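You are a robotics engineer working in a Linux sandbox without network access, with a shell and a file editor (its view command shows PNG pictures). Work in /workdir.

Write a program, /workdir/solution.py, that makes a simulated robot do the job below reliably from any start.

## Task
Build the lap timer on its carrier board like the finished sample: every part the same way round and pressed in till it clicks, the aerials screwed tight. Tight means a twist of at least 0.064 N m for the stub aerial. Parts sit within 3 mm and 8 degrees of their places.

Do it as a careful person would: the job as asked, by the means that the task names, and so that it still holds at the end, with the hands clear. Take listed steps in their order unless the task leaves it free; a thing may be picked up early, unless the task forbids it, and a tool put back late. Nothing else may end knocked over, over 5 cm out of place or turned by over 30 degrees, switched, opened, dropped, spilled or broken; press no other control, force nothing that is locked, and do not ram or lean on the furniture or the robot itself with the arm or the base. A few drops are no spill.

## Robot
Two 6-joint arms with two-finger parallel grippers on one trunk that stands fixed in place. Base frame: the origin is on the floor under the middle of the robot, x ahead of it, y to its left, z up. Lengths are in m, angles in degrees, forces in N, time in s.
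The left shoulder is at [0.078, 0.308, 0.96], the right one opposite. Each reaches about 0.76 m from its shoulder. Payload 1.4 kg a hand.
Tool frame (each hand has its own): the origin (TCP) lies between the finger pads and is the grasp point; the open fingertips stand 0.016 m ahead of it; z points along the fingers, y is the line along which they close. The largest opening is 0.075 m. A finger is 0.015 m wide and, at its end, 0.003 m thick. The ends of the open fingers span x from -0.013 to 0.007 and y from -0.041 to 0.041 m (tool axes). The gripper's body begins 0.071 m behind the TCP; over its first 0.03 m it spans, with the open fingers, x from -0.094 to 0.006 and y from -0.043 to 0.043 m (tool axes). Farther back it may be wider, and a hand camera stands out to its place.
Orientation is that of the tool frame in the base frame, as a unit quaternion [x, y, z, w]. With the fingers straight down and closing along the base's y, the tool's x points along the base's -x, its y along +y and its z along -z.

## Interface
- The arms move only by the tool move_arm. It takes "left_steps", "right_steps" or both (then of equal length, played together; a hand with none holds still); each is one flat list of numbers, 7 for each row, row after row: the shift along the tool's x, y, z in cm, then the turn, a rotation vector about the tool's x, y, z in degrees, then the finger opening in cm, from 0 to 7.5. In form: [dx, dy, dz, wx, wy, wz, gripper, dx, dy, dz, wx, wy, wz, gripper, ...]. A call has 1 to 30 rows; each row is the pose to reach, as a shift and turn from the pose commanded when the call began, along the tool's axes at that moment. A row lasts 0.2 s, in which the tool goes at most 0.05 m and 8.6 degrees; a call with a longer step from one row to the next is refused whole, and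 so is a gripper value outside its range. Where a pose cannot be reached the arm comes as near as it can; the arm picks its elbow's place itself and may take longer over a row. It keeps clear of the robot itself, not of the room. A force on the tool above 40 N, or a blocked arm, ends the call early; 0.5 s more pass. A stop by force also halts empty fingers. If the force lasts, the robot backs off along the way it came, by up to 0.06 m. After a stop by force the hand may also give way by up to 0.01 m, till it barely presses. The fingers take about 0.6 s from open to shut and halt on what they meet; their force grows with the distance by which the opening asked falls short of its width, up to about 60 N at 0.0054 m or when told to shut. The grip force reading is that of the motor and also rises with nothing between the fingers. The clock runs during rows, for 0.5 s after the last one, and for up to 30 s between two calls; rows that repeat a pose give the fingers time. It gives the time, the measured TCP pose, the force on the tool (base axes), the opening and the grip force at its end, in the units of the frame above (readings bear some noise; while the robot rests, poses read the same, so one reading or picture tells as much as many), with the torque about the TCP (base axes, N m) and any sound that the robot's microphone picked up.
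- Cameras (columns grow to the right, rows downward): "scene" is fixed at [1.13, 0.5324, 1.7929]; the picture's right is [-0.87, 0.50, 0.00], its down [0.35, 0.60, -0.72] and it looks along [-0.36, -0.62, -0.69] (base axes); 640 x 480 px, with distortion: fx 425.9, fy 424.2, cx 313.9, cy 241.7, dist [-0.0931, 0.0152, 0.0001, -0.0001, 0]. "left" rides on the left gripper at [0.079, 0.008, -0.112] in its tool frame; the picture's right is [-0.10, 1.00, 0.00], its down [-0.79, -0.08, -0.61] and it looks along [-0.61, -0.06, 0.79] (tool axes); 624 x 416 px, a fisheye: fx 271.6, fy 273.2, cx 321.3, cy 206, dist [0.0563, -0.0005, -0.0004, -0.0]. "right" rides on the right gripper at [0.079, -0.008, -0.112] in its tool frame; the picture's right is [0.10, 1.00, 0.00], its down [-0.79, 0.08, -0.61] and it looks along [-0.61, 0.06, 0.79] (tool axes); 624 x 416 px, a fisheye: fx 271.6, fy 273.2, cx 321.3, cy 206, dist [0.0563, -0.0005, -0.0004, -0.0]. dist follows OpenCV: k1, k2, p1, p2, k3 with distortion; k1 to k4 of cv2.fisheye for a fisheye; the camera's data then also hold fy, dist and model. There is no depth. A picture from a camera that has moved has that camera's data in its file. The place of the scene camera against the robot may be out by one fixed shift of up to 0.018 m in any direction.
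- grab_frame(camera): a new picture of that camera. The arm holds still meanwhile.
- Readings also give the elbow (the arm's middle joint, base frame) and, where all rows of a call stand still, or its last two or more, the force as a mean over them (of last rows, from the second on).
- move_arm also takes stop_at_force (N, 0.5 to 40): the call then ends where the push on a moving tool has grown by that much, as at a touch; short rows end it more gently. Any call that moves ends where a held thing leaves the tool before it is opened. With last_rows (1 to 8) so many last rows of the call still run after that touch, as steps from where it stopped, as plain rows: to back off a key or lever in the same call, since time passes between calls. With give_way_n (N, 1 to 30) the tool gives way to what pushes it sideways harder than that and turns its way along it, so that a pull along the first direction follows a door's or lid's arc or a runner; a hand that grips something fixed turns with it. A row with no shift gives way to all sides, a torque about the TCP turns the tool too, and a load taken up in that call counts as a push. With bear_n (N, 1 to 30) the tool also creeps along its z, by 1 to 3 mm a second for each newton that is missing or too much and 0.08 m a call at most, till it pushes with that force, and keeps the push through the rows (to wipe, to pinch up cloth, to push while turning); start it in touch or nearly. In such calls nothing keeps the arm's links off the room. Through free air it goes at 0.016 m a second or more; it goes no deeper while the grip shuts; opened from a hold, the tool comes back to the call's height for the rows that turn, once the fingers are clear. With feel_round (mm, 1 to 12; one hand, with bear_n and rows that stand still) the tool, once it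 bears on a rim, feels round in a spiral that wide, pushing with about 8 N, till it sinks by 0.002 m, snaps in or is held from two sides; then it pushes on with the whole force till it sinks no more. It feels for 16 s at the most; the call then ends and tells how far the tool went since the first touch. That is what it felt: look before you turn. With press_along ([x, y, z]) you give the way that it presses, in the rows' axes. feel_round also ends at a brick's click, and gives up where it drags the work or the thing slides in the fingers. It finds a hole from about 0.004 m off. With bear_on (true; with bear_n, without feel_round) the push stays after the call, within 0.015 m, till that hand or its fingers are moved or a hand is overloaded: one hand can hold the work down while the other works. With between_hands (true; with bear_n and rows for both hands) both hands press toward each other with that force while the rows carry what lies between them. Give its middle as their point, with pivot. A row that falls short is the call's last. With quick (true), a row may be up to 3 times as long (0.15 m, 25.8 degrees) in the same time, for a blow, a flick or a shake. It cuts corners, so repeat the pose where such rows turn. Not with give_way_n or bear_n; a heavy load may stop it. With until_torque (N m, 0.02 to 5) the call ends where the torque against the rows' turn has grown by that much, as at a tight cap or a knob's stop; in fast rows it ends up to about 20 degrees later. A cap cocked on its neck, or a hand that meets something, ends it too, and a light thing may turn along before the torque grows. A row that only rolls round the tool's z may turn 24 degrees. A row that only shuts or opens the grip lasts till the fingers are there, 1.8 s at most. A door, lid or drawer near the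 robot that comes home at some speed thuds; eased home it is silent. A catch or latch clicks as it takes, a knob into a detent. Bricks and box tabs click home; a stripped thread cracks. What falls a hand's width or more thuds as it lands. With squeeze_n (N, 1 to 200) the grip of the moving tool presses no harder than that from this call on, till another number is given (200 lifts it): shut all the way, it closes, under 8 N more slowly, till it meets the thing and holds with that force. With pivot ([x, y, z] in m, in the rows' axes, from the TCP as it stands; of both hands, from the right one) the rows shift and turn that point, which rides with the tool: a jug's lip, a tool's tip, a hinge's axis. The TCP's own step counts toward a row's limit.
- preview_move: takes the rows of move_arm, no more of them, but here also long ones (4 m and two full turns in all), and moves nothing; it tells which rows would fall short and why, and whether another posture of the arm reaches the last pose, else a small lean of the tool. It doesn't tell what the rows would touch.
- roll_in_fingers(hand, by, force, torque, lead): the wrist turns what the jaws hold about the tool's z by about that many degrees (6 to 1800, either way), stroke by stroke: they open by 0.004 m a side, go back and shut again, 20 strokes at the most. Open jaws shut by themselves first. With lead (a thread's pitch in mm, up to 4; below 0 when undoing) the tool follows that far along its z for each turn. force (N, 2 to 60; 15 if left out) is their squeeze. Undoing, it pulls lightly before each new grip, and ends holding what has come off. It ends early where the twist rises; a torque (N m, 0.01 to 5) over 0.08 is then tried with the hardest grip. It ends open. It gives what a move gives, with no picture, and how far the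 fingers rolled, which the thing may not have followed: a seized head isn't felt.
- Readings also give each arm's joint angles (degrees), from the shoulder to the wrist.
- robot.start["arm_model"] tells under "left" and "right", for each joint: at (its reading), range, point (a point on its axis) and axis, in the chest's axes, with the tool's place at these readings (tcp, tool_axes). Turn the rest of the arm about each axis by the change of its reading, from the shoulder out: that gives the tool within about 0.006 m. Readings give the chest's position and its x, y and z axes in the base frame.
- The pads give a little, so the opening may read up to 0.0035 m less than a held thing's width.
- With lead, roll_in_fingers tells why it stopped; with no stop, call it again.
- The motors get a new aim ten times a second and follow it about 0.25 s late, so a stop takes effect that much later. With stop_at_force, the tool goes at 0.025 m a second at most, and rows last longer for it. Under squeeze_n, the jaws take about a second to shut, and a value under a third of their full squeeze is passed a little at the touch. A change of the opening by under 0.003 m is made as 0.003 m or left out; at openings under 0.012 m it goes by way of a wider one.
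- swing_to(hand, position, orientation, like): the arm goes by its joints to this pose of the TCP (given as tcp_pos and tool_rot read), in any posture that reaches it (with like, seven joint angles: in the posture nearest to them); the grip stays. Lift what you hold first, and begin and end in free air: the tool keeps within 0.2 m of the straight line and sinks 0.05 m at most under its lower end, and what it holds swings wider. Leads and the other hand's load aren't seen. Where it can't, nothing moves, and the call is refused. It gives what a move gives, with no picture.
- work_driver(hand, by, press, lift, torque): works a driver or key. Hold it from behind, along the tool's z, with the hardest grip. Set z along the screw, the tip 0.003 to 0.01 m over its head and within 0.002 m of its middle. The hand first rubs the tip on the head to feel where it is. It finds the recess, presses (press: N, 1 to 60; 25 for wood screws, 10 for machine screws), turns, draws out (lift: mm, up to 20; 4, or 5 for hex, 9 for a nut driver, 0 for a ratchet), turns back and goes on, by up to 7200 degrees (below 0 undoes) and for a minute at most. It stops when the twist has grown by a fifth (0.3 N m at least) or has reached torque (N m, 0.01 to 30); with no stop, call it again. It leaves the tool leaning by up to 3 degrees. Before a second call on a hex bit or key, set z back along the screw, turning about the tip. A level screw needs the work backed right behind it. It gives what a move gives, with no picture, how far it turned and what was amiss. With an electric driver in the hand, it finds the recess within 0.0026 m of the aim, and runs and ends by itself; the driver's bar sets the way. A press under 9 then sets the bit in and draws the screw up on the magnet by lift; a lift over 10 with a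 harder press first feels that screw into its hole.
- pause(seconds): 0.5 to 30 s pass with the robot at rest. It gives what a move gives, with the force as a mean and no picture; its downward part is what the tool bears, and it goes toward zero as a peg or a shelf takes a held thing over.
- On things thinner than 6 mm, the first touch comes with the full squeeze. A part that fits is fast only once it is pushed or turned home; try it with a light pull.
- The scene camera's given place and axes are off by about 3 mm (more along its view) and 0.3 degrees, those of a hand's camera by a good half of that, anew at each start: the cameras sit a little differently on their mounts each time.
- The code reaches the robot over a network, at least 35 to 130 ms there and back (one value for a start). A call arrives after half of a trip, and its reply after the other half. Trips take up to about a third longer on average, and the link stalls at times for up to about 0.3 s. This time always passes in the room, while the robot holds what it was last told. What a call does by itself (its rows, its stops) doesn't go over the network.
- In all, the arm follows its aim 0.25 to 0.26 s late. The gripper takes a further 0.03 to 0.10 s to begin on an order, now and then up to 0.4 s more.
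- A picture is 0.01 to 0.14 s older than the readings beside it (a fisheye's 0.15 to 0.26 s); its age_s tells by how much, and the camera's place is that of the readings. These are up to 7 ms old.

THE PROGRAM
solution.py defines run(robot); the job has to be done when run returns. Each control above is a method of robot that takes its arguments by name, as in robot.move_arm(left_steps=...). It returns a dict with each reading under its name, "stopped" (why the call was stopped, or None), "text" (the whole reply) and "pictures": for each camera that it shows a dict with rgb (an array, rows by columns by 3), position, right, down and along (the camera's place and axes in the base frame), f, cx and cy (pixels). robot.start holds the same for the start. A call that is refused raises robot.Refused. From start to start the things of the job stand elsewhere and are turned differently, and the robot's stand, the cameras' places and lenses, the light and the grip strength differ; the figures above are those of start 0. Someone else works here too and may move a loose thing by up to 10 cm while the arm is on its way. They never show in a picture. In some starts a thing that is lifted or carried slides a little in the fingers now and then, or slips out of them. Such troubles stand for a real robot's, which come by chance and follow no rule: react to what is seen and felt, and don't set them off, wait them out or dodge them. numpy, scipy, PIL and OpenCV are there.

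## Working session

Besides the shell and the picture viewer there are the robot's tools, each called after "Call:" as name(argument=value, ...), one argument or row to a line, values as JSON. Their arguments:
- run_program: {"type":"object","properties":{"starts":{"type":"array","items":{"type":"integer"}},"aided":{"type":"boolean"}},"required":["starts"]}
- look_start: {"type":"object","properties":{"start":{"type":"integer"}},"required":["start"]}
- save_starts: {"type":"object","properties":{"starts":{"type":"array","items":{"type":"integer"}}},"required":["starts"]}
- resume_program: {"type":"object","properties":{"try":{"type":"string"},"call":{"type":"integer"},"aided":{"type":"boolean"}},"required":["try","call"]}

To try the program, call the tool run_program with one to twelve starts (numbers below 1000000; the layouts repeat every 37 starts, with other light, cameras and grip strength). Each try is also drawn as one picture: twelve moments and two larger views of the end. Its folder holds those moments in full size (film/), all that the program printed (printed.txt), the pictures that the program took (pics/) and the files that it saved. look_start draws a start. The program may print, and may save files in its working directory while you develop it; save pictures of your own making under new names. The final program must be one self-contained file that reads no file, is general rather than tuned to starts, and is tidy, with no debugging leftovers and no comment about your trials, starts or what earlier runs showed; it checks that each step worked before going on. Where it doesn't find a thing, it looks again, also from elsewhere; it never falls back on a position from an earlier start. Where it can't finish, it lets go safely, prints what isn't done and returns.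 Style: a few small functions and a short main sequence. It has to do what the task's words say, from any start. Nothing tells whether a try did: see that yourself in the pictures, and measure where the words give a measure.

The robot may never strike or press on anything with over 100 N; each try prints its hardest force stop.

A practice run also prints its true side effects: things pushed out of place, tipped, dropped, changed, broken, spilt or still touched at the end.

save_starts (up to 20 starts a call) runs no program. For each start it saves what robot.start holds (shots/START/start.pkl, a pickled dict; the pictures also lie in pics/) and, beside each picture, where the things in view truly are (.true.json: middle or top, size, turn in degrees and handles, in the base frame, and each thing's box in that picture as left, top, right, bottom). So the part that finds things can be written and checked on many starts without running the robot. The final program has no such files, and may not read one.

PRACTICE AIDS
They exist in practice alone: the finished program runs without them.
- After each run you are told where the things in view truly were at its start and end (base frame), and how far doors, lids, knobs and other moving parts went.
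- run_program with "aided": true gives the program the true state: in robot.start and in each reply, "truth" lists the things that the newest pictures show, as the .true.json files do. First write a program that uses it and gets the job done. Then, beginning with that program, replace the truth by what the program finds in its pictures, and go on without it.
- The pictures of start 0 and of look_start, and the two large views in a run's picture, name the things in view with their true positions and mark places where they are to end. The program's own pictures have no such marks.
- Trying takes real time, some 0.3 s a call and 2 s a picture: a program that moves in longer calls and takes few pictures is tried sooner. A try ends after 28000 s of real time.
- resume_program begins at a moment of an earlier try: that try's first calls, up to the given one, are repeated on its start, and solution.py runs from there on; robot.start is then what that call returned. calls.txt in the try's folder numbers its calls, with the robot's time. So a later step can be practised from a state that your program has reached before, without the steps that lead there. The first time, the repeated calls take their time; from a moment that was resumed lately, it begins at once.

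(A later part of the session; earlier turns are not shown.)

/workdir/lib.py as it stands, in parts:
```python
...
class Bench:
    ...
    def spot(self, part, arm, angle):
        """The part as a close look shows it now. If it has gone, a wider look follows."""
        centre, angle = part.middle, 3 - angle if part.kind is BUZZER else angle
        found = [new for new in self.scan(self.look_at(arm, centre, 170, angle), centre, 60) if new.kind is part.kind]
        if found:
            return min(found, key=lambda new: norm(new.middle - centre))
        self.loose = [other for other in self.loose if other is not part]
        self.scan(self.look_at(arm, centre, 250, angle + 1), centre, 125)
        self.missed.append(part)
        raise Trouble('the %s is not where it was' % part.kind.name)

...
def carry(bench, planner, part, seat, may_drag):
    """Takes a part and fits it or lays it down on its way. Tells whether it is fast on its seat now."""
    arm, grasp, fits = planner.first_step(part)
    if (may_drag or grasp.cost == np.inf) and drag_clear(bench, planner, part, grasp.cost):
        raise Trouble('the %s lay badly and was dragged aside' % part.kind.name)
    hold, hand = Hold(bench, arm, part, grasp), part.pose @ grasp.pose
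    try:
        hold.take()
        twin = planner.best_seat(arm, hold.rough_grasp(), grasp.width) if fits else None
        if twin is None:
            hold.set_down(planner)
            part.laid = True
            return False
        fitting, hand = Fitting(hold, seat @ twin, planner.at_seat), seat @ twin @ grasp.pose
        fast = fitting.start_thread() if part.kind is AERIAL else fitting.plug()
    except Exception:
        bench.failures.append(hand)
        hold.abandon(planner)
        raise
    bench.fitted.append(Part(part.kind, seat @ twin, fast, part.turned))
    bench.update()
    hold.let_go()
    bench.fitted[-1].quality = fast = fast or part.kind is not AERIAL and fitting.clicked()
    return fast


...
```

Call:
run_program(
  starts=[713,719,723,727,728,725,720,738,718,734,715,737],
)

```text
start 713: the program ran to its end; ended at 3214 s after 1629 calls; force stops 0; side effects: none; picture: runs/034_start713/film.png
truly, at the start (base frame, m): video receiver module middle [0.49, -0.184, 0.774], turned -95.0 degrees; video receiver module middle [0.437, -0.24, 0.768], turned -76.0 degrees; video receiver module middle [0.662, -0.144, 0.768], turned -48.0 degrees; video receiver module middle [0.464, -0.094, 0.768], turned -99.0 degrees; green processor module middle [0.572, -0.197, 0.774], turned -12.0 degrees; purple logger module middle [0.496, -0.029, 0.767], turned -104.0 degrees; blue display module middle [0.565, -0.344, 0.773], turned -91.0 degrees; red power module middle [0.518, -0.487, 0.768], turned -68.0 degrees; round buzzer middle [0.434, -0.321, 0.769], turned -119.0 degrees; yellow fuse middle [0.492, -0.296, 0.772], turned -72.0 degrees; round cell middle [0.621, 0.308, 0.779], turned 98.0 degrees; round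 cell middle [0.535, 0.318, 0.779], turned 38.0 degrees; stub aerial middle [0.631, 0.21, 0.776], turned 15.0 degrees; stub aerial middle [0.505, 0.074, 0.766], turned -59.0 degrees; stub aerial middle [0.443, 0.301, 0.766], turned -92.0 degrees; stub aerial middle [0.47, 0.059, 0.766], turned -101.0 degrees
truly, at the end (base frame, m): video receiver module middle [0.628, -0.026, 0.779], turned -90.0 degrees; video receiver module middle [0.627, 0.028, 0.779], turned -89.0 degrees; video receiver module middle [0.628, -0.08, 0.779], turned -89.0 degrees; video receiver module middle [0.626, 0.082, 0.779], turned -89.0 degrees; green processor module middle [0.565, 0.004, 0.779], turned -89.0 degrees; purple logger module middle [0.565, 0.004, 0.787], turned -90.0 degrees; blue display module middle [0.588, -0.043, 0.778], turned -90.0 degrees; red power module middle [0.588, -0.092, 0.78], turned -89.0 degrees; round buzzer middle [0.656, -0.053, 0.78], turned -90.0 degrees; yellow fuse middle [0.654, 0.055, 0.781], turned 91.0 degrees; round cell middle [0.546, 0.068, 0.782], turned -89.0 degrees; round cell middle [0.582, 0.068, 0.782], turned -89.0 degrees; stub aerial middle [0.654, 0.082, 0.801], turned 63.0 degrees; stub aerial middle [0.656, -0.08, 0.801], turned -176.0 degrees; stub aerial middle [0.655, 0.028, 0.801], turned 151.0 degrees; stub aerial middle [0.656, -0.026, 0.801], turned -118.0 degrees
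Not done: green key cap, menu knob

start 719: the program ran to its end; ended at 2816 s after 1363 calls; force stops 0; side effects: none; picture: runs/034_start719/film.png
truly, at the start (base frame, m): video receiver module middle [0.463, 0.089, 0.768], turned 177.0 degrees; video receiver module middle [0.474, -0.017, 0.768], turned 120.0 degrees; video receiver module middle [0.491, -0.078, 0.774], turned -90.0 degrees; video receiver module middle [0.633, -0.046, 0.768], turned 145.0 degrees; green processor module middle [0.541, -0.061, 0.771], turned -163.0 degrees; purple logger module middle [0.484, 0.043, 0.767], turned 9.0 degrees; blue display module middle [0.473, -0.394, 0.767], turned -8.0 degrees; red power module middle [0.437, -0.262, 0.77], turned 10.0 degrees; round buzzer middle [0.489, -0.157, 0.775], turned 18.0 degrees; yellow fuse middle [0.598, -0.093, 0.769], turned -125.0 degrees; round cell middle [0.674, 0.259, 0.778], turned 13.0 degrees; round cell middle [0.467, 0.188, 0.769], turned 72.0 degrees; stub aerial middle [0.472, 0.257, 0.776], turned 57.0 degrees; stub aerial middle [0.667, 0.299, 0.776], turned 84.0 degrees; stub aerial middle [0.436, 0.389, 0.766], turned 149.0 degrees; stub aerial middle [0.589, 0.261, 0.776], turned 20.0 degrees
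truly, at the end (base frame, m): video receiver module middle [0.631, 0.072, 0.779], turned -90.0 degrees; video receiver module middle [0.631, 0.018, 0.779], turned -89.0 degrees; video receiver module middle [0.631, 0.126, 0.779], turned -90.0 degrees; video receiver module middle [0.631, 0.18, 0.779], turned -89.0 degrees; green processor module middle [0.569, 0.103, 0.779], turned -90.0 degrees; purple logger module middle [0.569, 0.103, 0.787], turned -90.0 degrees; blue display module middle [0.591, 0.055, 0.778], turned -91.0 degrees; red power module middle [0.591, 0.006, 0.78], turned -90.0 degrees; round buzzer middle [0.659, 0.045, 0.78], turned 0.0 degrees; yellow fuse middle [0.659, 0.153, 0.781], turned 91.0 degrees; round cell middle [0.551, 0.167, 0.782], turned -90.0 degrees; round cell middle [0.586, 0.167, 0.784], turned -90.0 degrees; stub aerial middle [0.659, 0.126, 0.801], turned 180.0 degrees; stub aerial middle [0.659, 0.018, 0.801], turned -118.0 degrees; stub aerial middle [0.659, 0.18, 0.801], turned -98.0 degrees; stub aerial middle [0.659, 0.072, 0.801], turned -150.0 degrees
The lap timer is built.

start 723: the program ran to its end; ended at 3050 s after 1278 calls; force stops 0; side effects: none; picture: runs/034_start723/film.png
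truly, at the start (base frame, m): video receiver module middle [0.439, -0.355, 0.768], turned -135.0 degrees; video receiver module middle [0.578, -0.212, 0.774], turned -87.0 degrees; video receiver module middle [0.486, -0.193, 0.774], turned 8.0 degrees; video receiver module middle [0.601, -0.144, 0.771], turned 99.0 degrees; green processor module middle [0.572, -0.266, 0.774], turned -94.0 degrees; purple logger module middle [0.535, -0.175, 0.773], turned 169.0 degrees; blue display module middle [0.502, -0.498, 0.767], turned -103.0 degrees; red power module middle [0.434, -0.258, 0.768], turned 60.0 degrees; round buzzer middle [0.439, -0.203, 0.769], turned 160.0 degrees; yellow fuse middle [0.525, -0.228, 0.772], turned -175.0 degrees; round cell middle [0.586, 0.198, 0.781], turned 95.0 degrees; round cell middle [0.467, 0.298, 0.779], turned -141.0 degrees; stub aerial middle [0.703, 0.169, 0.766], turned -166.0 degrees; stub aerial middle [0.524, 0.163, 0.776], turned 178.0 degrees; stub aerial middle [0.552, 0.133, 0.766], turned -116.0 degrees; stub aerial middle [0.497, 0.064, 0.766], turned 164.0 degrees
truly, at the end (base frame, m): video receiver module middle [0.625, -0.031, 0.779], turned -92.0 degrees; video receiver module middle [0.623, -0.084, 0.779], turned -92.0 degrees; video receiver module middle [0.627, 0.023, 0.779], turned -92.0 degrees; video receiver module middle [0.629, 0.078, 0.779], turned -92.0 degrees; green processor module middle [0.564, 0.003, 0.779], turned -92.0 degrees; purple logger module middle [0.564, 0.003, 0.787], turned -93.0 degrees; blue display module middle [0.584, -0.046, 0.778], turned -92.0 degrees; red power module middle [0.582, -0.095, 0.779], turned -92.0 degrees; round buzzer middle [0.652, -0.058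, 0.78], turned 178.0 degrees; yellow fuse middle [0.656, 0.05, 0.781], turned 88.0 degrees; round cell middle [0.548, 0.067, 0.782], turned -93.0 degrees; round cell middle [0.584, 0.066, 0.782], turned -92.0 degrees; stub aerial middle [0.721, 0.175, 0.766], turned -161.0 degrees; stub aerial middle [0.655, 0.023, 0.801], turned 177.0 degrees; stub aerial middle [0.651, -0.085, 0.801], turned -149.0 degrees; stub aerial middle [0.653, -0.031, 0.801], turned -144.0 degrees
Not done: stub aerial

start 727: the program ran to its end; ended at 2816 s after 1384 calls; force stops 0; side effects: none; picture: runs/034_start727/film.png
truly, at the start (base frame, m): video receiver module middle [0.488, -0.044, 0.768], turned 59.0 degrees; video receiver module middle [0.51, -0.34, 0.774], turned 7.0 degrees; video receiver module middle [0.443, -0.155, 0.768], turned 95.0 degrees; video receiver module middle [0.521, -0.489, 0.768], turned 0.0 degrees; green processor module middle [0.441, -0.361, 0.768], turned -177.0 degrees; purple logger module middle [0.5, -0.173, 0.773], turned -176.0 degrees; blue display module middle [0.471, -0.1, 0.767], turned 67.0 degrees; red power module middle [0.503, -0.387, 0.774], turned -92.0 degrees; round buzzer middle [0.465, -0.421, 0.775], turned 148.0 degrees; yellow fuse middle [0.68, -0.161, 0.766], turned -84.0 degrees; round cell middle [0.585, 0.235, 0.781], turned -90.0 degrees; round cell middle [0.571, 0.316, 0.779], turned 147.0 degrees; stub aerial middle [0.479, 0.027, 0.766], turned 116.0 degrees; stub aerial middle [0.445, 0.182, 0.766], turned 87.0 degrees; stub aerial middle [0.616, 0.16, 0.776], turned -18.0 degrees; stub aerial middle [0.594, -0.135, 0.766], turned 36.0 degrees
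truly, at the end (base frame, m): video receiver module middle [0.628, 0.023, 0.779], turned -91.0 degrees; video receiver module middle [0.628, -0.032, 0.779], turned -91.0 degrees; video receiver module middle [0.627, -0.085, 0.779], turned -91.0 degrees; video receiver module middle [0.629, 0.077, 0.779], turned -91.0 degrees; green processor module middle [0.566, 0.001, 0.779], turned -91.0 degrees; purple logger module middle [0.566, 0.0, 0.787], turned -92.0 degrees; blue display module middle [0.587, -0.048, 0.778], turned -92.0 degrees; red power module middle [0.587, -0.097, 0.779], turned -91.0 degrees; round buzzer middle [0.655, -0.059, 0.78], turned 178.0 degrees; yellow fuse middle [0.657, 0.049, 0.781], turned 90.0 degrees; round cell middle [0.549, 0.065, 0.782], turned -91.0 degrees; round cell middle [0.585, 0.064, 0.783], turned -91.0 degrees; stub aerial middle [0.656, -0.032, 0.801], turned -138.0 degrees; stub aerial middle [0.657, 0.076, 0.801], turned -80.0 degrees; stub aerial middle [0.655, -0.086, 0.801], turned -134.0 degrees; stub aerial middle [0.656, 0.022, 0.801], turned -30.0 degrees
The lap timer is built.

start 728: the program ran to its end; ended at 3090 s after 1492 calls; force stops 1, the hardest at 40 N; side effects: none; picture: runs/034_start728/film.png
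truly, at the start (base frame, m): video receiver module middle [0.443, -0.182, 0.771], turned -65.0 degrees; video receiver module middle [0.547, -0.226, 0.774], turned -87.0 degrees; video receiver module middle [0.491, 0.035, 0.768], turned 96.0 degrees; video receiver module middle [0.547, -0.148, 0.771], turned -165.0 degrees; green processor module middle [0.654, -0.15, 0.768], turned -109.0 degrees; purple logger module middle [0.501, -0.217, 0.773], turned -30.0 degrees; blue display module middle [0.469, -0.438, 0.767], turned -162.0 degrees; red power module middle [0.46, -0.357, 0.774], turned -8.0 degrees; round buzzer middle [0.509, -0.367, 0.775], turned -85.0 degrees; yellow fuse middle [0.481, -0.17, 0.772], turned -136.0 degrees; round cell middle [0.589, 0.195, 0.779], turned 3.0 degrees; round cell middle [0.449, 0.302, 0.769], turned 87.0 degrees; stub aerial middle [0.601, 0.308, 0.776], turned 166.0 degrees; stub aerial middle [0.51, 0.14, 0.766], turned -173.0 degrees; stub aerial middle [0.438, 0.104, 0.766], turned 64.0 degrees; stub aerial middle [0.434, 0.166, 0.766], turned -132.0 degrees
truly, at the end (base frame, m): video receiver module middle [0.614, 0.028, 0.779], turned -86.0 degrees; video receiver module middle [0.618, -0.026, 0.779], turned -86.0 degrees; video receiver module middle [0.61, 0.082, 0.779], turned -85.0 degrees; video receiver module middle [0.622, -0.08, 0.779], turned -86.0 degrees; green processor module middle [0.554, 0.0, 0.779], turned -86.0 degrees; purple logger module middle [0.554, 0.0, 0.787], turned -86.0 degrees; blue display module middle [0.58, -0.046, 0.778], turned -86.0 degrees; red power module middle [0.583, -0.095, 0.779], turned -86.0 degrees; round buzzer middle [0.648, -0.051, 0.78], turned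 4.0 degrees; yellow fuse middle [0.64, 0.057, 0.781], turned 94.0 degrees; round cell middle [0.531, 0.063, 0.782], turned -86.0 degrees; round cell middle [0.567, 0.066, 0.782], turned -86.0 degrees; stub aerial middle [0.646, -0.024, 0.801], turned -144.0 degrees; stub aerial middle [0.638, 0.084, 0.801], turned -174.0 degrees; stub aerial middle [0.642, 0.03, 0.801], turned 61.0 degrees; stub aerial middle [0.65, -0.078, 0.801], turned -146.0 degrees
The lap timer is built.

start 725: the program ran to its end; ended at 2573 s after 1243 calls; force stops 10, the hardest at 40 N; side effects: none; picture: runs/034_start725/film.png
truly, at the start (base frame, m): video receiver module middle [0.448, -0.148, 0.774], turned -91.0 degrees; video receiver module middle [0.563, -0.159, 0.768], turned -8.0 degrees; video receiver module middle [0.425, 0.04, 0.768], turned 49.0 degrees; video receiver module middle [0.426, -0.046, 0.768], turned 21.0 degrees; green processor module middle [0.459, -0.206, 0.774], turned 34.0 degrees; purple logger module middle [0.453, -0.424, 0.767], turned 29.0 degrees; blue display module middle [0.513, -0.297, 0.773], turned -91.0 degrees; red power module middle [0.386, -0.161, 0.768], turned 179.0 degrees; round buzzer middle [0.396, -0.094, 0.769], turned 27.0 degrees; yellow fuse middle [0.407, -0.419, 0.766], turned -22.0 degrees; round cell middle [0.52, 0.346, 0.779], turned -97.0 degrees; round cell middle [0.48, 0.172, 0.769], turned 1.0 degrees; stub aerial middle [0.64, 0.205, 0.766], turned -47.0 degrees; stub aerial middle [0.464, 0.332, 0.776], turned -30.0 degrees; stub aerial middle [0.375, 0.323, 0.766], turned -139.0 degrees; stub aerial middle [0.403, 0.379, 0.766], turned 120.0 degrees
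truly, at the end (base frame, m): video receiver module middle [0.576, 0.027, 0.779], turned -91.0 degrees; video receiver module middle [0.577, 0.135, 0.779], turned -90.0 degrees; video receiver module middle [0.576, 0.081, 0.779], turned -90.0 degrees; video receiver module middle [0.575, -0.027, 0.779], turned -91.0 degrees; green processor module middle [0.514, 0.058, 0.779], turned -90.0 degrees; purple logger module middle [0.514, 0.059, 0.787], turned -91.0 degrees; blue display module middle [0.536, 0.01, 0.778], turned -91.0 degrees; red power module middle [0.535, -0.039, 0.779], turned -91.0 degrees; round buzzer middle [0.604, -0.001, 0.78], turned 89.0 degrees; yellow fuse middle [0.605, 0.107, 0.781], turned 90.0 degrees; round cell middle [0.533, 0.122, 0.782], turned -91.0 degrees; round cell middle [0.497, 0.122, 0.782], turned -90.0 degrees; stub aerial middle [0.605, 0.134, 0.801], turned 142.0 degrees; stub aerial middle [0.604, 0.026, 0.801], turned 167.0 degrees; stub aerial middle [0.603, -0.028, 0.801], turned -10.0 degrees; stub aerial middle [0.604, 0.08, 0.801], turned -45.0 degrees
The lap timer is built.

start 720: the program ran to its end; ended at 3249 s after 1477 calls; force stops 1, the hardest at 40 N; side effects: none; picture: runs/034_start720/film.png
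truly, at the start (base frame, m): video receiver module middle [0.669, -0.151, 0.768], turned -132.0 degrees; video receiver module middle [0.465, -0.215, 0.771], turned -90.0 degrees; video receiver module middle [0.492, 0.021, 0.768], turned -5.0 degrees; video receiver module middle [0.468, -0.11, 0.768], turned 52.0 degrees; green processor module middle [0.468, -0.289, 0.771], turned -84.0 degrees; purple logger module middle [0.454, -0.396, 0.77], turned 136.0 degrees; blue display module middle [0.513, -0.539, 0.767], turned -55.0 degrees; red power module middle [0.567, -0.226, 0.774], turned -59.0 degrees; round buzzer middle [0.472, -0.25, 0.775], turned -88.0 degrees; yellow fuse middle [0.429, -0.242, 0.766], turned 91.0 degrees; round cell middle [0.592, 0.182, 0.779], turned -167.0 degrees; round cell middle [0.464, 0.27, 0.779], turned -172.0 degrees; stub aerial middle [0.435, 0.216, 0.766], turned -115.0 degrees; stub aerial middle [0.47, 0.201, 0.776], turned -83.0 degrees; stub aerial middle [0.603, 0.309, 0.776], turned -16.0 degrees; stub aerial middle [0.519, 0.237, 0.778], turned -133.0 degrees
truly, at the end (base frame, m): video receiver module middle [0.615, -0.072, 0.779], turned -86.0 degrees; video receiver module middle [0.631, 0.007, 0.778], turned -88.0 degrees; video receiver module middle [0.609, 0.036, 0.779], turned -86.0 degrees; video receiver module middle [0.612, -0.018, 0.779], turned -87.0 degrees; green processor module middle [0.548, 0.009, 0.779], turned -86.0 degrees; purple logger module middle [0.548, 0.01, 0.787], turned -86.0 degrees; blue display module middle [0.573, -0.038, 0.779], turned -86.0 degrees; red power module middle [0.576, -0.086, 0.779], turned -87.0 degrees; round buzzer middle [0.641, -0.043, 0.78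], turned 3.0 degrees; yellow fuse middle [0.635, 0.065, 0.781], turned 93.0 degrees; round cell middle [0.526, 0.072, 0.782], turned -86.0 degrees; round cell middle [0.562, 0.074, 0.782], turned -86.0 degrees; stub aerial middle [0.643, -0.07, 0.801], turned 170.0 degrees; stub aerial middle [0.636, 0.038, 0.801], turned -176.0 degrees; stub aerial middle [0.64, -0.016, 0.801], turned 154.0 degrees; stub aerial middle [0.633, 0.091, 0.801], turned 173.0 degrees
Not done: video receiver

start 738: the program ran to its end; ended at 3255 s after 1499 calls; force stops 0; side effects: none; picture: runs/034_start738/film.png
truly, at the start (base frame, m): video receiver module middle [0.565, -0.032, 0.774], turned -83.0 degrees; video receiver module middle [0.527, -0.082, 0.774], turned 163.0 degrees; video receiver module middle [0.441, -0.06, 0.768], turned -14.0 degrees; video receiver module middle [0.439, -0.279, 0.768], turned -175.0 degrees; green processor module middle [0.567, -0.14, 0.774], turned -90.0 degrees; purple logger module middle [0.49, 0.076, 0.767], turned -45.0 degrees; blue display module middle [0.435, -0.153, 0.767], turned -95.0 degrees; red power module middle [0.545, -0.222, 0.774], turned 0.0 degrees; round buzzer middle [0.509, -0.193, 0.775], turned -83.0 degrees; yellow fuse middle [0.577, -0.068, 0.772], turned 135.0 degrees; round cell middle [0.432, 0.324, 0.769], turned -68.0 degrees; round cell middle [0.554, 0.46, 0.779], turned 27.0 degrees; stub aerial middle [0.601, 0.371, 0.776], turned -145.0 degrees; stub aerial middle [0.572, 0.316, 0.776], turned -67.0 degrees; stub aerial middle [0.513, 0.28, 0.766], turned -84.0 degrees; stub aerial middle [0.498, 0.506, 0.743], turned -90.0 degrees
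truly, at the end (base frame, m): video receiver module middle [0.623, 0.121, 0.779], turned -90.0 degrees; video receiver module middle [0.624, 0.229, 0.779], turned -91.0 degrees; video receiver module middle [0.622, 0.067, 0.779], turned -90.0 degrees; video receiver module middle [0.624, 0.175, 0.779], turned -90.0 degrees; green processor module middle [0.561, 0.153, 0.779], turned -91.0 degrees; purple logger module middle [0.561, 0.153, 0.787], turned -91.0 degrees; blue display module middle [0.583, 0.105, 0.778], turned -90.0 degrees; red power module middle [0.582, 0.056, 0.779], turned -90.0 degrees; round buzzer middle [0.651, 0.094, 0.78], turned 1.0 degrees; yellow fuse middle [0.652, 0.202, 0.781], turned 90.0 degrees; round cell middle [0.544, 0.217, 0.782], turned -90.0 degrees; round cell middle [0.58, 0.217, 0.783], turned -91.0 degrees; stub aerial middle [0.65, 0.067, 0.801], turned -150.0 degrees; stub aerial middle [0.651, 0.121, 0.801], turned 164.0 degrees; stub aerial middle [0.652, 0.175, 0.801], turned 46.0 degrees; stub aerial middle [0.498, 0.506, 0.743], turned -90.0 degrees
Not done: stub aerial

start 718: the program ran to its end; ended at 3088 s after 1418 calls; force stops 0; side effects: none; picture: runs/034_start718/film.png
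truly, at the start (base frame, m): video receiver module middle [0.488, 0.084, 0.768], turned 68.0 degrees; video receiver module middle [0.555, -0.117, 0.774], turned 98.0 degrees; video receiver module middle [0.49, 0.022, 0.768], turned 167.0 degrees; video receiver module middle [0.439, -0.245, 0.768], turned -176.0 degrees; green processor module middle [0.628, -0.113, 0.769], turned 33.0 degrees; purple logger module middle [0.469, -0.364, 0.773], turned -45.0 degrees; blue display module middle [0.473, -0.068, 0.767], turned -122.0 degrees; red power module middle [0.441, -0.153, 0.768], turned -148.0 degrees; round buzzer middle [0.496, -0.45, 0.769], turned 108.0 degrees; yellow fuse middle [0.429, -0.352, 0.766], turned -7.0 degrees; round cell middle [0.469, 0.134, 0.769], turned 164.0 degrees; round cell middle [0.435, 0.338, 0.769], turned 68.0 degrees; stub aerial middle [0.649, 0.332, 0.776], turned -80.0 degrees; stub aerial middle [0.476, 0.317, 0.776], turned -111.0 degrees; stub aerial middle [0.599, 0.186, 0.766], turned -154.0 degrees; stub aerial middle [0.531, 0.259, 0.778], turned 3.0 degrees
truly, at the end (base frame, m): video receiver module middle [0.619, -0.03, 0.779], turned -91.0 degrees; video receiver module middle [0.62, 0.133, 0.779], turned -90.0 degrees; video receiver module middle [0.619, 0.079, 0.78], turned -91.0 degrees; video receiver module middle [0.619, 0.025, 0.779], turned -91.0 degrees; green processor module middle [0.557, 0.056, 0.779], turned -90.0 degrees; purple logger module middle [0.557, 0.056, 0.787], turned -91.0 degrees; blue display module middle [0.579, 0.008, 0.778], turned -91.0 degrees; red power module middle [0.578, -0.041, 0.779], turned -90.0 degrees; round buzzer middle [0.647, -0.003, 0.78], turned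 179.0 degrees; yellow fuse middle [0.647, 0.105, 0.781], turned 90.0 degrees; round cell middle [0.575, 0.12, 0.782], turned -90.0 degrees; round cell middle [0.539, 0.12, 0.783], turned -90.0 degrees; stub aerial middle [0.647, 0.132, 0.801], turned -163.0 degrees; stub aerial middle [0.647, 0.024, 0.801], turned 151.0 degrees; stub aerial middle [0.647, 0.078, 0.801], turned -178.0 degrees; stub aerial middle [0.647, -0.03, 0.801], turned -133.0 degrees
The lap timer is built.

start 734: the program ran to its end; ended at 2890 s after 1392 calls; force stops 0; side effects: none; picture: runs/034_start734/film.png
truly, at the start (base frame, m): video receiver module middle [0.523, -0.447, 0.768], turned 111.0 degrees; video receiver module middle [0.619, -0.098, 0.768], turned 159.0 degrees; video receiver module middle [0.441, -0.173, 0.771], turned 61.0 degrees; video receiver module middle [0.452, -0.247, 0.774], turned 176.0 degrees; green processor module middle [0.546, -0.226, 0.774], turned -92.0 degrees; purple logger module middle [0.494, -0.38, 0.77], turned 43.0 degrees; blue display module middle [0.47, -0.334, 0.773], turned 13.0 degrees; red power module middle [0.507, -0.27, 0.774], turned -134.0 degrees; round buzzer middle [0.494, -0.045, 0.769], turned 179.0 degrees; yellow fuse middle [0.495, -0.103, 0.772], turned -46.0 degrees; round cell middle [0.576, 0.359, 0.779], turned -150.0 degrees; round cell middle [0.462, 0.104, 0.769], turned -132.0 degrees; stub aerial middle [0.452, 0.225, 0.773], turned -137.0 degrees; stub aerial middle [0.571, 0.301, 0.778], turned -88.0 degrees; stub aerial middle [0.6, 0.191, 0.772], turned -51.0 degrees; stub aerial middle [0.511, 0.211, 0.776], turned 21.0 degrees
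truly, at the end (base frame, m): video receiver module middle [0.626, 0.075, 0.779], turned -90.0 degrees; video receiver module middle [0.625, -0.033, 0.779], turned -91.0 degrees; video receiver module middle [0.626, 0.129, 0.779], turned -90.0 degrees; video receiver module middle [0.625, 0.021, 0.779], turned -90.0 degrees; green processor module middle [0.564, 0.052, 0.779], turned -91.0 degrees; purple logger module middle [0.563, 0.052, 0.787], turned -92.0 degrees; blue display module middle [0.585, 0.004, 0.778], turned -90.0 degrees; red power module middle [0.584, -0.045, 0.78], turned -90.0 degrees; round buzzer middle [0.653, -0.007, 0.78], turned 179.0 degrees; yellow fuse middle [0.654, 0.101, 0.781], turned 90.0 degrees; round cell middle [0.582, 0.116, 0.782], turned -90.0 degrees; round cell middle [0.546, 0.117, 0.782], turned -90.0 degrees; stub aerial middle [0.654, 0.074, 0.801], turned -64.0 degrees; stub aerial middle [0.653, -0.034, 0.801], turned 176.0 degrees; stub aerial middle [0.654, 0.128, 0.801], turned -134.0 degrees; stub aerial middle [0.653, 0.02, 0.801], turned -166.0 degrees
The lap timer is built.

start 715: the program ran to its end; ended at 3214 s after 1478 calls; force stops 0; side effects: none; picture: runs/034_start715/film.png
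truly, at the start (base frame, m): video receiver module middle [0.59, -0.13, 0.774], turned -165.0 degrees; video receiver module middle [0.521, -0.368, 0.774], turned -14.0 degrees; video receiver module middle [0.468, 0.063, 0.768], turned 123.0 degrees; video receiver module middle [0.459, -0.158, 0.771], turned 113.0 degrees; green processor module middle [0.513, -0.288, 0.774], turned 26.0 degrees; purple logger module middle [0.458, -0.01, 0.767], turned 80.0 degrees; blue display module middle [0.492, -0.428, 0.767], turned 150.0 degrees; red power module middle [0.496, -0.066, 0.768], turned -118.0 degrees; round buzzer middle [0.435, -0.228, 0.769], turned -105.0 degrees; yellow fuse middle [0.493, -0.11, 0.772], turned -84.0 degrees; round cell middle [0.585, 0.285, 0.781], turned -90.0 degrees; round cell middle [0.513, 0.351, 0.779], turned 11.0 degrees; stub aerial middle [0.568, 0.367, 0.776], turned -32.0 degrees; stub aerial middle [0.563, 0.224, 0.776], turned 35.0 degrees; stub aerial middle [0.475, 0.202, 0.776], turned 16.0 degrees; stub aerial middle [0.566, 0.177, 0.766], turned -107.0 degrees
truly, at the end (base frame, m): video receiver module middle [0.626, 0.132, 0.779], turned -90.0 degrees; video receiver module middle [0.626, 0.024, 0.78], turned -90.0 degrees; video receiver module middle [0.627, 0.078, 0.779], turned -90.0 degrees; video receiver module middle [0.627, -0.031, 0.779], turned -90.0 degrees; green processor module middle [0.565, 0.054, 0.779], turned -90.0 degrees; purple logger module middle [0.565, 0.054, 0.787], turned -90.0 degrees; blue display module middle [0.587, 0.006, 0.778], turned -91.0 degrees; red power module middle [0.587, -0.043, 0.78], turned -89.0 degrees; round buzzer middle [0.655, -0.003, 0.78], turned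 -89.0 degrees; yellow fuse middle [0.654, 0.105, 0.781], turned 90.0 degrees; round cell middle [0.546, 0.118, 0.783], turned -90.0 degrees; round cell middle [0.582, 0.118, 0.782], turned -90.0 degrees; stub aerial middle [0.655, -0.03, 0.801], turned -164.0 degrees; stub aerial middle [0.655, 0.078, 0.801], turned -148.0 degrees; stub aerial middle [0.655, 0.024, 0.801], turned 168.0 degrees; stub aerial middle [0.654, 0.132, 0.801], turned 46.0 degrees
Not done: menu knob

start 737: the program ran to its end; ended at 3392 s after 1533 calls; force stops 1, the hardest at 40 N; side effects: none; picture: runs/034_start737/film.png
truly, at the start (base frame, m): video receiver module middle [0.505, -0.231, 0.774], turned -45.0 degrees; video receiver module middle [0.46, -0.157, 0.768], turned -153.0 degrees; video receiver module middle [0.459, -0.502, 0.768], turned -59.0 degrees; video receiver module middle [0.494, -0.329, 0.774], turned -93.0 degrees; green processor module middle [0.585, -0.222, 0.774], turned 161.0 degrees; purple logger module middle [0.466, -0.108, 0.767], turned -74.0 degrees; blue display module middle [0.563, -0.397, 0.773], turned -91.0 degrees; red power module middle [0.515, -0.512, 0.768], turned 104.0 degrees; round buzzer middle [0.497, -0.287, 0.775], turned -146.0 degrees; yellow fuse middle [0.456, -0.347, 0.771], turned -140.0 degrees; round cell middle [0.585, 0.185, 0.781], turned -90.0 degrees; round cell middle [0.517, 0.237, 0.78], turned -52.0 degrees; stub aerial middle [0.584, 0.241, 0.776], turned -56.0 degrees; stub aerial middle [0.663, 0.163, 0.776], turned -34.0 degrees; stub aerial middle [0.574, 0.119, 0.776], turned -81.0 degrees; stub aerial middle [0.477, -0.049, 0.766], turned 75.0 degrees
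truly, at the end (base frame, m): video receiver module middle [0.628, -0.132, 0.779], turned -91.0 degrees; video receiver module middle [0.629, -0.025, 0.779], turned -91.0 degrees; video receiver module middle [0.628, -0.079, 0.779], turned -91.0 degrees; video receiver module middle [0.629, 0.029, 0.779], turned -91.0 degrees; green processor module middle [0.567, -0.047, 0.779], turned -91.0 degrees; purple logger module middle [0.567, -0.047, 0.787], turned -91.0 degrees; blue display module middle [0.588, -0.095, 0.779], turned -91.0 degrees; red power module middle [0.587, -0.144, 0.779], turned -90.0 degrees; round buzzer middle [0.656, -0.106, 0.78], turned -92.0 degrees; yellow fuse middle [0.657, 0.002, 0.781], turned -92.0 degrees; round cell middle [0.549, 0.017, 0.782], turned -91.0 degrees; round cell middle [0.585, 0.017, 0.782], turned -91.0 degrees; stub aerial middle [0.656, -0.133, 0.801], turned -165.0 degrees; stub aerial middle [0.657, 0.029, 0.801], turned -177.0 degrees; stub aerial middle [0.657, -0.025, 0.801], turned -105.0 degrees; stub aerial middle [0.656, -0.079, 0.801], turned -103.0 degrees
The lap timer is built.
```

```bash
cd /workdir; export OMP_NUM_THREADS=1 OPENBLAS_NUM_THREADS=1; for s in 723 738 720 713 715; do echo "== $s"; grep -E "TROUBLE|INSTALL|SEARCH|RESULT|END|BLOCKER" runs/034_start$s/trace.txt | sed -e 's/ [0-9]*\/[0-9]*\]/]/' | cut -c1-90 | awk '{printf "%s; ", $0} END {print ""}' | sed -e 's/TROUBLE the//g; s/INSTALL/\nI/g; s/lay badly and was dragged aside/DRAG/g; s/is not where it was/GONE/g; s/  */ /g'; done
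```

```text
== 723
[42 95] 
I fuse [58. 54. 0.]; [87 228] 
I buzzer [ 58. -54. 0.]; [113 289] 
I stub aerial [ 58. -27. 5.9]; [266 552] 
I stub aerial [58. 27. 5.9]; [421 839] 
I stub aerial [ 58. -81. 5.9]; [423 844] BLOCKER menu knob [-30.3 143.5 -1.7] yaw -167 tilt 92 q0.70 71.73154497146606; [427 875] menu knob GONE ; [429 888] BLOCKER menu knob [-17.4 119.6 -3.1] yaw 3 tilt 43 q0.36 67.24980926513672; [433 936] menu knob GONE ; [605 1274] 
I stub aerial [58. 81. 5.9]; [617 1306] hand does not hold the stub aerial squarely ; [628 1335] stub aerial DRAG ; [632 1366] stub aerial GONE ; [643 1398] hand does not hold the stub aerial squarely ; [653 1425] hand does not hold the stub aerial squarely ; [655 1430] stub aerial cannot be reached where it lies ; [659 1451] stub aerial GONE ; [661 1458] stub aerial cannot be reached where it lies ; [677 1498] hand does not hold the stub aerial squarely ; [681 1511] stub aerial GONE ; [681 1511] SEARCH stub aerial 10; [732 1878] TROUBLE no loose stub aerial was found ; [732 1878] 
I video receiver [ 30. -27. 0.]; [787 1996] 
I video receiver [30. 27. 0.]; [812 2056] 
I video receiver [ 30. -81. 0.]; [837 2110] 
I video receiver [30. 81. 0.]; [880 2215] 
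I power module [-10. -93. 0.]; [923 2301] 
I display [-10. -44. 0.]; [949 2350] 
I processor [-32. 4. 0.]; [974 2399] 
I logger [-32. 4. 8.1]; [1017 2479] 
I cell [-14. 100.5 10.8]; [1055 2554] 
I cell [-50. 100.5 10.8]; [1075 2598] 
I green key cap [-50. -61. 4.8]; [1105 2653] 
I red key cap [-50. -32. 4.8]; [1131 2703] 
I menu knob [-50. -93. 8.]; [1142 2726] hand does not hold the menu knob squarely ; [1146 2733] menu knob GONE ; [1146 2733] SEARCH menu knob 2; [1177 2789] 
I stub aerial [58. 81. 5.9]; [1177 2789] SEARCH stub aerial 1; [1186 2812] stub aerial GONE ; [1190 2825] stub aerial GONE ; [1192 2828] stub aerial cannot be reached where it lies ; [1194 2834] stub aerial cannot be reached where it lies ; [1196 2840] stub aerial cannot be reached where it lies ; [1200 2850] stub aerial GONE ; [1200 2850] SEARCH stub aerial 7; [1239 2945] TROUBLE no loose stub aerial was found ; [1239 2945] 
I stub aerial [58. 81. 5.9]; [1239 2945] SEARCH stub aerial 2; [1277 3046] TROUBLE no loose stub aerial was found ; [1278 3050] RESULT Not done: stub aerial ; [1278 3050] END 349 MB; 
== 738
[42 97] 
I fuse [58. 54. 0.]; [121 285] 
I buzzer [ 58. -54. 0.]; [202 455] 
I stub aerial [ 58. -27. 5.9]; [354 735] 
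I stub aerial [58. 27. 5.9]; [524 1060] 
I stub aerial [ 58. -81. 5.9]; [708 1384] 
I stub aerial [58. 81. 5.9]; [708 1384] SEARCH stub aerial 0; [738 1555] stub aerial GONE ; [738 1555] SEARCH stub aerial 1; [783 1781] TROUBLE no loose stub aerial was found ; [783 1781] 
I video receiver [ 30. -27. 0.]; [809 1843] 
I video receiver [30. 27. 0.]; [853 1944] 
I video receiver [ 30. -81. 0.]; [897 2052] 
I video receiver [30. 81. 0.]; [987 2231] video receiver did not go into its socket ; [1012 2280] 
I power module [-10. -93. 0.]; [1038 2333] 
I display [-10. -44. 0.]; [1129 2514] display did not go into its socket ; [1201 2646] display did not go into its socket ; [1272 2776] display did not go into its socket ; [1298 2834] 
I processor [-32. 4. 0.]; [1342 2940] 
I logger [-32. 4. 8.1]; [1367 2991] 
I cell [-14. 100.5 10.8]; [1388 3038] 
I cell [-50. 100.5 10.8]; [1408 3078] 
I green key cap [-50. -61. 4.8]; [1433 3127] 
I red key cap [-50. -32. 4.8]; [1459 3179] 
I menu knob [-50. -93. 8.]; [1498 3250] 
I stub aerial [58. 81. 5.9]; [1498 3250] 
I stub aerial [58. 81. 5.9]; [1499 3254] RESULT Not done: stub aerial ; [1499 3254] END 352 MB; 
== 720
[42 90] 
I fuse [58. 54. 0.]; [88 220] 
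I buzzer [ 58. -54. 0.]; [128 302] 
I stub aerial [ 58. -27. 5.9]; [200 448] aerial did not go onto its stud ; [384 759] 
I stub aerial [58. 27. 5.9]; [556 1099] 
I stub aerial [ 58. -81. 5.9]; [736 1419] 
I stub aerial [58. 81. 5.9]; [881 1712] 
I video receiver [ 30. -27. 0.]; [963 1922] video receiver DRAG ; [968 1962] video receiver GONE ; [1040 2143] 
I video receiver [30. 27. 0.]; [1083 2244] 
I video receiver [ 30. -81. 0.]; [1126 2333] 
I video receiver [30. 81. 0.]; [1126 2333] SEARCH video receiver 0; [1172 2522] TROUBLE no loose video receiver was found ; [1172 2522] 
I power module [-10. -93. 0.]; [1197 2567] 
I display [-10. -44. 0.]; [1222 2615] 
I processor [-32. 4. 0.]; [1265 2701] 
I logger [-32. 4. 8.1]; [1310 2797] 
I cell [-14. 100.5 10.8]; [1330 2835] 
I cell [-50. 100.5 10.8]; [1368 2916] 
I green key cap [-50. -61. 4.8]; [1393 2965] 
I red key cap [-50. -32. 4.8]; [1419 3021] 
I menu knob [-50. -93. 8.]; [1444 3070] 
I video receiver [30. 81. 0.]; [1444 3070] SEARCH video receiver 1; [1471 3171] video receiver GONE ; [1476 3234] video receiver GONE ; [1476 3234] 
I video receiver [30. 81. 0.]; [1477 3249] RESULT Not done: video receiver ; [1477 3249] END 345 MB; 
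== 713
[42 87] 
I fuse [58. 54. 0.]; [86 212] 
I buzzer [ 58. -54. 0.]; [112 271] 
I stub aerial [ 58. -27. 5.9]; [319 649] 
I stub aerial [58. 27. 5.9]; [395 804] aerial did not go onto its stud ; [582 1146] 
I stub aerial [ 58. -81. 5.9]; [766 1478] 
I stub aerial [58. 81. 5.9]; [776 1500] hand did not get down to the stub aerial ; [780 1508] stub aerial GONE ; [950 1826] 
I video receiver [ 30. -27. 0.]; [976 1881] 
I video receiver [30. 27. 0.]; [1001 1929] 
I video receiver [ 30. -81. 0.]; [1026 1974] 
I video receiver [30. 81. 0.]; [1052 2031] 
I power module [-10. -93. 0.]; [1078 2081] 
I display [-10. -44. 0.]; [1103 2125] 
I processor [-32. 4. 0.]; [1155 2226] 
I logger [-32. 4. 8.1]; [1155 2226] SEARCH logger 0; [1232 2378] logger did not go into its socket ; [1257 2421] 
I cell [-14. 100.5 10.8]; [1278 2468] 
I cell [-50. 100.5 10.8]; [1286 2484] cell does not lie as it did ; [1298 2504] cell does not come up ; [1302 2513] cell GONE ; [1322 2555] 
I green key cap [-50. -61. 4.8]; [1326 2563] green key cap GONE ; [1326 2563] SEARCH green key cap 1; [1365 2654] TROUBLE no loose green key cap was found ; [1365 2654] 
I red key cap [-50. -32. 4.8]; [1368 2663] BLOCKER menu knob [-13.1 131.2 -1.9] yaw -119 tilt 90 q0.32 41.6686042547225; [1372 2673] menu knob GONE ; [1416 2762] 
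I menu knob [-50. -93. 8.]; [1493 2906] menu knob GONE ; [1512 2939] menu knob has shifted in the fingers ; [1516 2946] menu knob GONE ; [1520 2954] menu knob GONE ; [1545 2996] menu knob has shifted in the fingers ; [1549 3006] menu knob GONE ; [1559 3022] hand does not hold the menu knob squarely ; [1563 3030] menu knob GONE ; [1563 3030] SEARCH menu knob 8; [1579 3059] menu knob GONE ; [1579 3059] 
I green key cap [-50. -61. 4.8]; [1579 3059] SEARCH green key cap 1; [1617 3168] TROUBLE no loose green key cap was found ; [1617 3168] 
I menu knob [-50. -93. 8.]; [1628 3210] menu knob DRAG ; [1628 3210] 
I green key cap [-50. -61. 4.8]; [1628 3210] 
I menu knob [-50. -93. 8.]; [1629 3214] RESULT Not done: green key cap, menu knob ; [1629 3214] END 340 MB; 
== 715
[42 97] 
I fuse [58. 54. 0.]; [86 219] 
I buzzer [ 58. -54. 0.]; [174 400] buzzer did not go into its socket ; [214 481] 
I stub aerial [ 58. -27. 5.9]; [373 760] 
I stub aerial [58. 27. 5.9]; [557 1129] 
I stub aerial [ 58. -81. 5.9]; [745 1490] 
I stub aerial [58. 81. 5.9]; [898 1795] 
I video receiver [ 30. -27. 0.]; [927 1866] 
I video receiver [30. 27. 0.]; [970 1967] 
I video receiver [ 30. -81. 0.]; [1013 2055] 
I video receiver [30. 81. 0.]; [1013 2055] SEARCH video receiver 0; [1034 2193] video receiver GONE ; [1034 2193] SEARCH video receiver 1; [1094 2433] 
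I power module [-10. -93. 0.]; [1135 2518] 
I display [-10. -44. 0.]; [1193 2640] 
I processor [-32. 4. 0.]; [1237 2734] 
I logger [-32. 4. 8.1]; [1294 2850] 
I cell [-14. 100.5 10.8]; [1314 2888] 
I cell [-50. 100.5 10.8]; [1334 2928] 
I green key cap [-50. -61. 4.8]; [1359 2974] 
I red key cap [-50. -32. 4.8]; [1359 2974] SEARCH red key cap 0; [1376 3015] red key cap DRAG ; [1401 3061] 
I menu knob [-50. -93. 8.]; [1477 3209] menu knob did not go into its socket ; [1477 3209] 
I menu knob [-50. -93. 8.]; [1477 3209] 
I menu knob [-50. -93. 8.]; [1478 3214] RESULT Not done: menu knob ; [1478 3214] END 346 MB; 
```

```bash
cd /workdir; export OMP_NUM_THREADS=1 OPENBLAS_NUM_THREADS=1; cat seg.sh; echo; echo == 713 green; RUN=034 ./seg.sh 713 1322 1420 "locate|lower" 190 | head -60; echo == 713 knob;  RUN=034 ./seg.sh 713 1420 1630 "locate|lower|HOOKED" 190 | head -110
```

```text
#!/bin/bash
# seg.sh start from to [exclude] [width]
awk -v a=$2 -v b=$3 '{n=substr($1,2)+0; if($1 ~ /^\[[0-9]+$/ && n>=a && n<=b) print}' runs/${RUN:-030}_start$1/trace.txt | grep -vE "locate|${4:-zzzz}" | sed -E 's/^\[([0-9]+) [0-9]+ [0-9\/]+\] +/\1 /; s/ +/ /g; s/\[ /[/g; s/; the commanded pose is now the measured one//; s/hand out of reach, approached as far as the arm can/OOR/; s/\(1 is at the shoulder\)//; s/array//; s/ (the readings are from after the stop)//; s/the force on the tool passed its limit/LIMIT/' | cut -c1-${5:-200}

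== 713 green
1322 INSTALL green key cap [-50. -61. 4.8]
1324 scan v257 [71.3 159.7 -6.1] []
1326 scan v258 [71.3 159.7 -6.1] ['red key c']
1326 TROUBLE the green key cap is not where it was 
1326 SEARCH green key cap 1
1328 scan v259 [10. 145. 0.] ['red key c']
1330 scan v260 [10. 260. 0.] []
1332 scan v261 [10. 30. 0.] ['red key c']
1334 scan v262 [-110. 145. 0.] ['menu knob', 'red key c']
1336 scan v263 [-110. 260. 0.] []
1338 scan v264 [-110. 30. 0.] ['menu knob']
1340 scan v265 [10. 375. 0.] []
1343 scan v266 [10. -85. 0.] []
1346 scan v267 [-110. 375. 0.] []
1349 scan v268 [-110. -85. 0.] []
1351 scan v269 [10. -200. 0.] []
1353 scan v270 [-110. -200. 0.] []
1355 scan v271 [10. -315. 0.] []
1357 scan v272 [-110. -315. 0.] []
1359 scan v273 [10. -430. 0.] []
1361 scan v274 [-110. -430. 0.] ['menu knob']
1363 scan v275 [10. -545. 0.] []
1365 scan v276 [-110. -545. 0.] []
1365 TROUBLE no loose green key cap was found 
1365 INSTALL red key cap [-50. -32. 4.8]
1368 scan v277 [-22.7 135.1 -6.1] ['red key cap [-23.1 134.1 -6.2] yaw -0 tilt 0 q0.66', 'menu knob [-13.1 131.2 -1.9] yaw -119 tilt 90 q0.32']
1368 BLOCKER menu knob [-13.1 131.2 -1.9] yaw -119 tilt 90 q0.32 41.668604254722595
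1370 scan v278 [-13.1 131.2 -1.9] ['red key cap [-22.7 133.9 -6.4] yaw -10 tilt 1 q0.74']
1372 scan v279 [-13.1 131.2 -1.9] ['red key c']
1372 TROUBLE the menu knob is not where it was 
1374 scan v280 [-24.1 134.6 -6.2] ['red key cap [-23.5 134.2 -6.3] yaw 3 tilt 0 q0.63']
1374 take red key cap [-23.5 134.2 -6.3] yaw 3 tilt 0 q0.63 left p30 y-72 l-0 cost 20.1
1382 FREE True 8.1
1384 taken w13.6 slip [-0.7 -0.1 -0.7 -0.1 -1. 0. ]
1384 goal stage (([-145. , -30. , -11.5]), 'p30 y-80 l0', 'slack 28')
1393 scan v283 [-145. -30. -6.] ['red key cap [-140.7 -25.9 -6.3] yaw -19 tilt 0 q1.06']
1393 take red key cap [-140.7 -25.9 -6.3] yaw -19 tilt 0 q1.06 right p25 y-49 l-0 cost 2.3
1400 FREE True 9.4
1402 taken w13.5 slip [1.3 -0.2 -1.5 -0. -1.1 0.1]
1402 goal SEAT ('p25 y44 l0', 'slack 17')
1405 AT [2.1 -1.1 9.1 7.6 -6.7 -1. ] raw [2.4 -0.8 8.9 7.4 -6.6 -1. ] slip [1.4 0.1 -1.6 -0.1 -1.3 0.1] m0.86 
1408 ON [-4.7 0. 3.7 7.1 -6.9 0.1] raw [-2.9 2. 2.7 6.8 -6.9 0.2] slip [0.2 0.2 0.3 -0.1 -1.5 0.2] m0.72 want z4.1
1412 HOOKED [1.4 1.5] [0.5 0.6] [0.6 -1.1 0. -0.5 -0.1 -0.5] lean 10 elbow 64
1413 <move_arm> {'heard': 'snap'}
1413 PUSH 21 True [1.5 -0.9 0.4 -0.2 -0.7 -0. ]
1416 INSTALL menu knob [-50. -93. 8.]
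1418 scan v288 [-166.1 43.8 -3.7] ['menu knob [-166.8 44.1 -3.7] yaw 17 tilt 0 q0.48']
1418 take menu knob [-166.8 44.1 -3.7] yaw 17 tilt 0 q0.48 right p-10 y152 l-0 cost 1.1
== 713 knob
1425 FREE True 8.8
1427 taken w18.7 slip [0.7 0. 0.1 -0. -1.4 -0. ]
1427 goal SEAT ('p-10 y132 l0', 'slack 9')
1430 AT [4.7 0. 12.5 -6.4 -7.9 -0.7] raw [4.7 0. 12.5 -6.6 -8.1 -0.7] slip [1. 0.1 0.2 -0.1 -1.8 -0. ] m0.74 
1433 ON [-1. 1.1 3.1 -6.7 -6.9 -0. ] raw [-0.9 1. 3.4 -6.5 -6.7 -0. ] slip [1.5 0.2 0.7 -0.1 -1.5 -0. ] m0.76 want z8.5
1438 PUSH 21 False [-0.6 1.2 6.5 -0.2 -0.5 -0. ]
1439 AT [-1.5 2.4 5.1 -1.1 -0.9 0.2] raw [-1.5 2.4 4.9 -1.8 -1.6 0.1] slip [1. 0.1 -0.4 -0.1 -2.5 -0.1] m0.73 
1439 SITS True [2.8 5.1 1.4]
1442 FASTEN right p-15 y135 l0 [-1.7 1.7 18.2] 0 slack 14
1447 PUSH 30 False [-4. -2.7 -8.4 -0.7 1. -0.2]
1452 SITS True [1.4 3.1 3.7]
1452 REVIEW True
1452 FASTEN right p20 y15 l0 [-3.1 -0.8 17.9] 0 slack 19
1457 PUSH 30 False [-5.4 -1.8 -7.4 -0.7 1. -0.2]
1462 SITS True [1.5 3.2 3.3]
1462 REVIEW True
1462 FASTEN right p25 y-30 l0 [-3.5 2. 17.6] 0 slack 17
1467 PUSH 30 False [-5.3 -2.4 -9.4 -0.4 1.3 -0.1]
1472 SITS True [1.4 3.2 3.8]
1472 REVIEW False
1474 scan v300 [-51.2 -91.6 19.2] ['menu knob [-62.6 -65.2 7.8] yaw 3 tilt 159 q0.56']
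1474 take menu knob [-62.6 -65.2 7.8] yaw 3 tilt 159 q0.56 right p25 y49 l-7 cost 37.9
1481 FREE True 7.8
1483 taken w18.3 slip [2.4 -0.5 1.6 0.1 -1.4 -0.1]
1483 goal stage (([-103. , -391. , 10.4]), 'p5 y87 l-0', 'slack 25')
1491 scan v303 [-9.2 -380.3 4.3] []
1493 scan v304 [-9.2 -380.3 4.3] ['menu knob']
1493 TROUBLE the menu knob is not where it was 
1495 scan v305 [-101.6 -397.3 2.4] ['menu knob [-101.6 -396.3 2.2] yaw 32 tilt 180 q0.46']
1495 take menu knob [-101.6 -396.3 2.2] yaw 32 tilt 180 q0.46 right p55 y17 l0 cost 21.9
1502 FREE True 11.2
1504 ABANDON w18.6 [-114.1 -395.9 40.7]
1506 FREE True 8.8
1506 goal stage (([-103. , -378. , 4.2]), 'p-35 y-90 l1', 'slack 14')
1512 TROUBLE the menu knob has shifted in the fingers 
1514 scan v308 [-103. -370. 4.2] []
1516 scan v309 [-103. -370. 4.2] ['menu knob', 'menu knob']
1516 TROUBLE the menu knob is not where it was 
1518 scan v310 [-186. -479.1 0.4] []
1520 scan v311 [-186. -479.1 0.4] []
1520 TROUBLE the menu knob is not where it was 
1522 scan v312 [-106. -369.4 2.5] ['menu knob [-102.6 -372.4 2.5] yaw -15 tilt 0 q0.36']
1522 take menu knob [-102.6 -372.4 2.5] yaw -15 tilt 0 q0.36 right p-10 y-105 l-0 cost 1.8
1529 FREE True 8.9
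1531 taken w18.6 slip [0.8 0.5 0.7 0. -0.5 0. ]
1531 goal SEAT ('p-10 y-95 l0', 'slack 4')
1534 AT [5.4 -0.9 11.9 10. -0.5 -0.9] raw [5.4 -0.9 11.5 10.9 -0.5 -0.9] slip [0.9 0.2 0.7 0. -0.7 -0. ] m0.43 
1537 ABANDON w18.6 [-52.5 -98.7 28.9]
1539 FREE True 8.3
1539 goal stage (([-103. , -285. , -5.5]), 'p-10 y-95 l0', 'slack 28')
1545 TROUBLE the menu knob has shifted in the fingers 
1547 scan v317 [-103. -285. 2.5] []
1549 scan v318 [-103. -285. 2.5] ['menu knob']
1549 TROUBLE the menu knob is not where it was 
1551 scan v319 [-107.5 -286.3 2.5] ['menu knob [-107.4 -285.7 2.5] yaw 26 tilt 0 q0.40']
1551 take menu knob [-107.4 -285.7 2.5] yaw 26 tilt 0 q0.40 right p20 y-4 l-0 cost 2.2
1556 ABANDON w15.4 [-110.1 -284. 12.1]
1559 TROUBLE the hand does not hold the menu knob squarely 
1561 scan v321 [-108.7 -284. 2.7] []
1563 scan v322 [-108.7 -284. 2.7] []
1563 TROUBLE the menu knob is not where it was 
1563 SEARCH menu knob 8
1565 scan v323 [-110. -315. 0.] []
1567 scan v324 [-110. -200. 0.] []
1569 scan v325 [10. -315. 0.] []
1571 scan v326 [10. -200. 0.] []
1573 scan v327 [-110. -430. 0.] []
1575 scan v328 [10. -430. 0.] ['menu knob']
1577 scan v329 [17.9 -308.4 -1.2] []
1579 scan v330 [17.9 -308.4 -1.2] []
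1579 TROUBLE the menu knob is not where it was 
1579 INSTALL green key cap [-50. -61. 4.8]
1579 SEARCH green key cap 1
1582 scan v331 [-110. 260. 0.] []
1584 scan v332 [-110. 145. 0.] []
1586 scan v333 [10. 260. 0.] []
1588 scan v334 [-110. 375. 0.] []
1590 scan v335 [10. 145. 0.] []
1592 scan v336 [10. 375. 0.] []
1594 scan v337 [-110. 30. 0.] []
1596 scan v338 [10. 30. 0.] ['menu knob']
1599 scan v339 [-110. -85. 0.] []
1601 scan v340 [10. -85. 0.] []
1603 scan v341 [-110. -200. 0.] ['menu knob']
1605 scan v342 [10. -200. 0.] []
1607 scan v343 [-110. -315. 0.] []
1609 scan v344 [10. -315. 0.] []
1611 scan v345 [-110. -430. 0.] ['menu knob']
1613 scan v346 [10. -430. 0.] []
1615 scan v347 [-110. -545. 0.] []
1617 scan v348 [10. -545. 0.] []
1617 TROUBLE no loose green key cap was found 
1617 INSTALL menu knob [-50. -93. 8.]
1620 scan v349 [-45.3 27.8 11. ] ['menu knob [-47.2 28. 8. ] yaw -8 tilt 40 q0.43']
1620 DRAG menu knob [-47.2 28. 8. ] yaw -8 tilt 40 q0.43 left p32 y-40 l-0 [-90. 0. 0.]
1628 TROUBLE the menu knob lay badly and was dragged aside 
1628 INSTALL green key cap [-50. -61. 4.8]
1628 INSTALL menu knob [-50. -93. 8.]
1629 RESULT Not done: green key cap, menu knob 
1629 END 340 MB
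```

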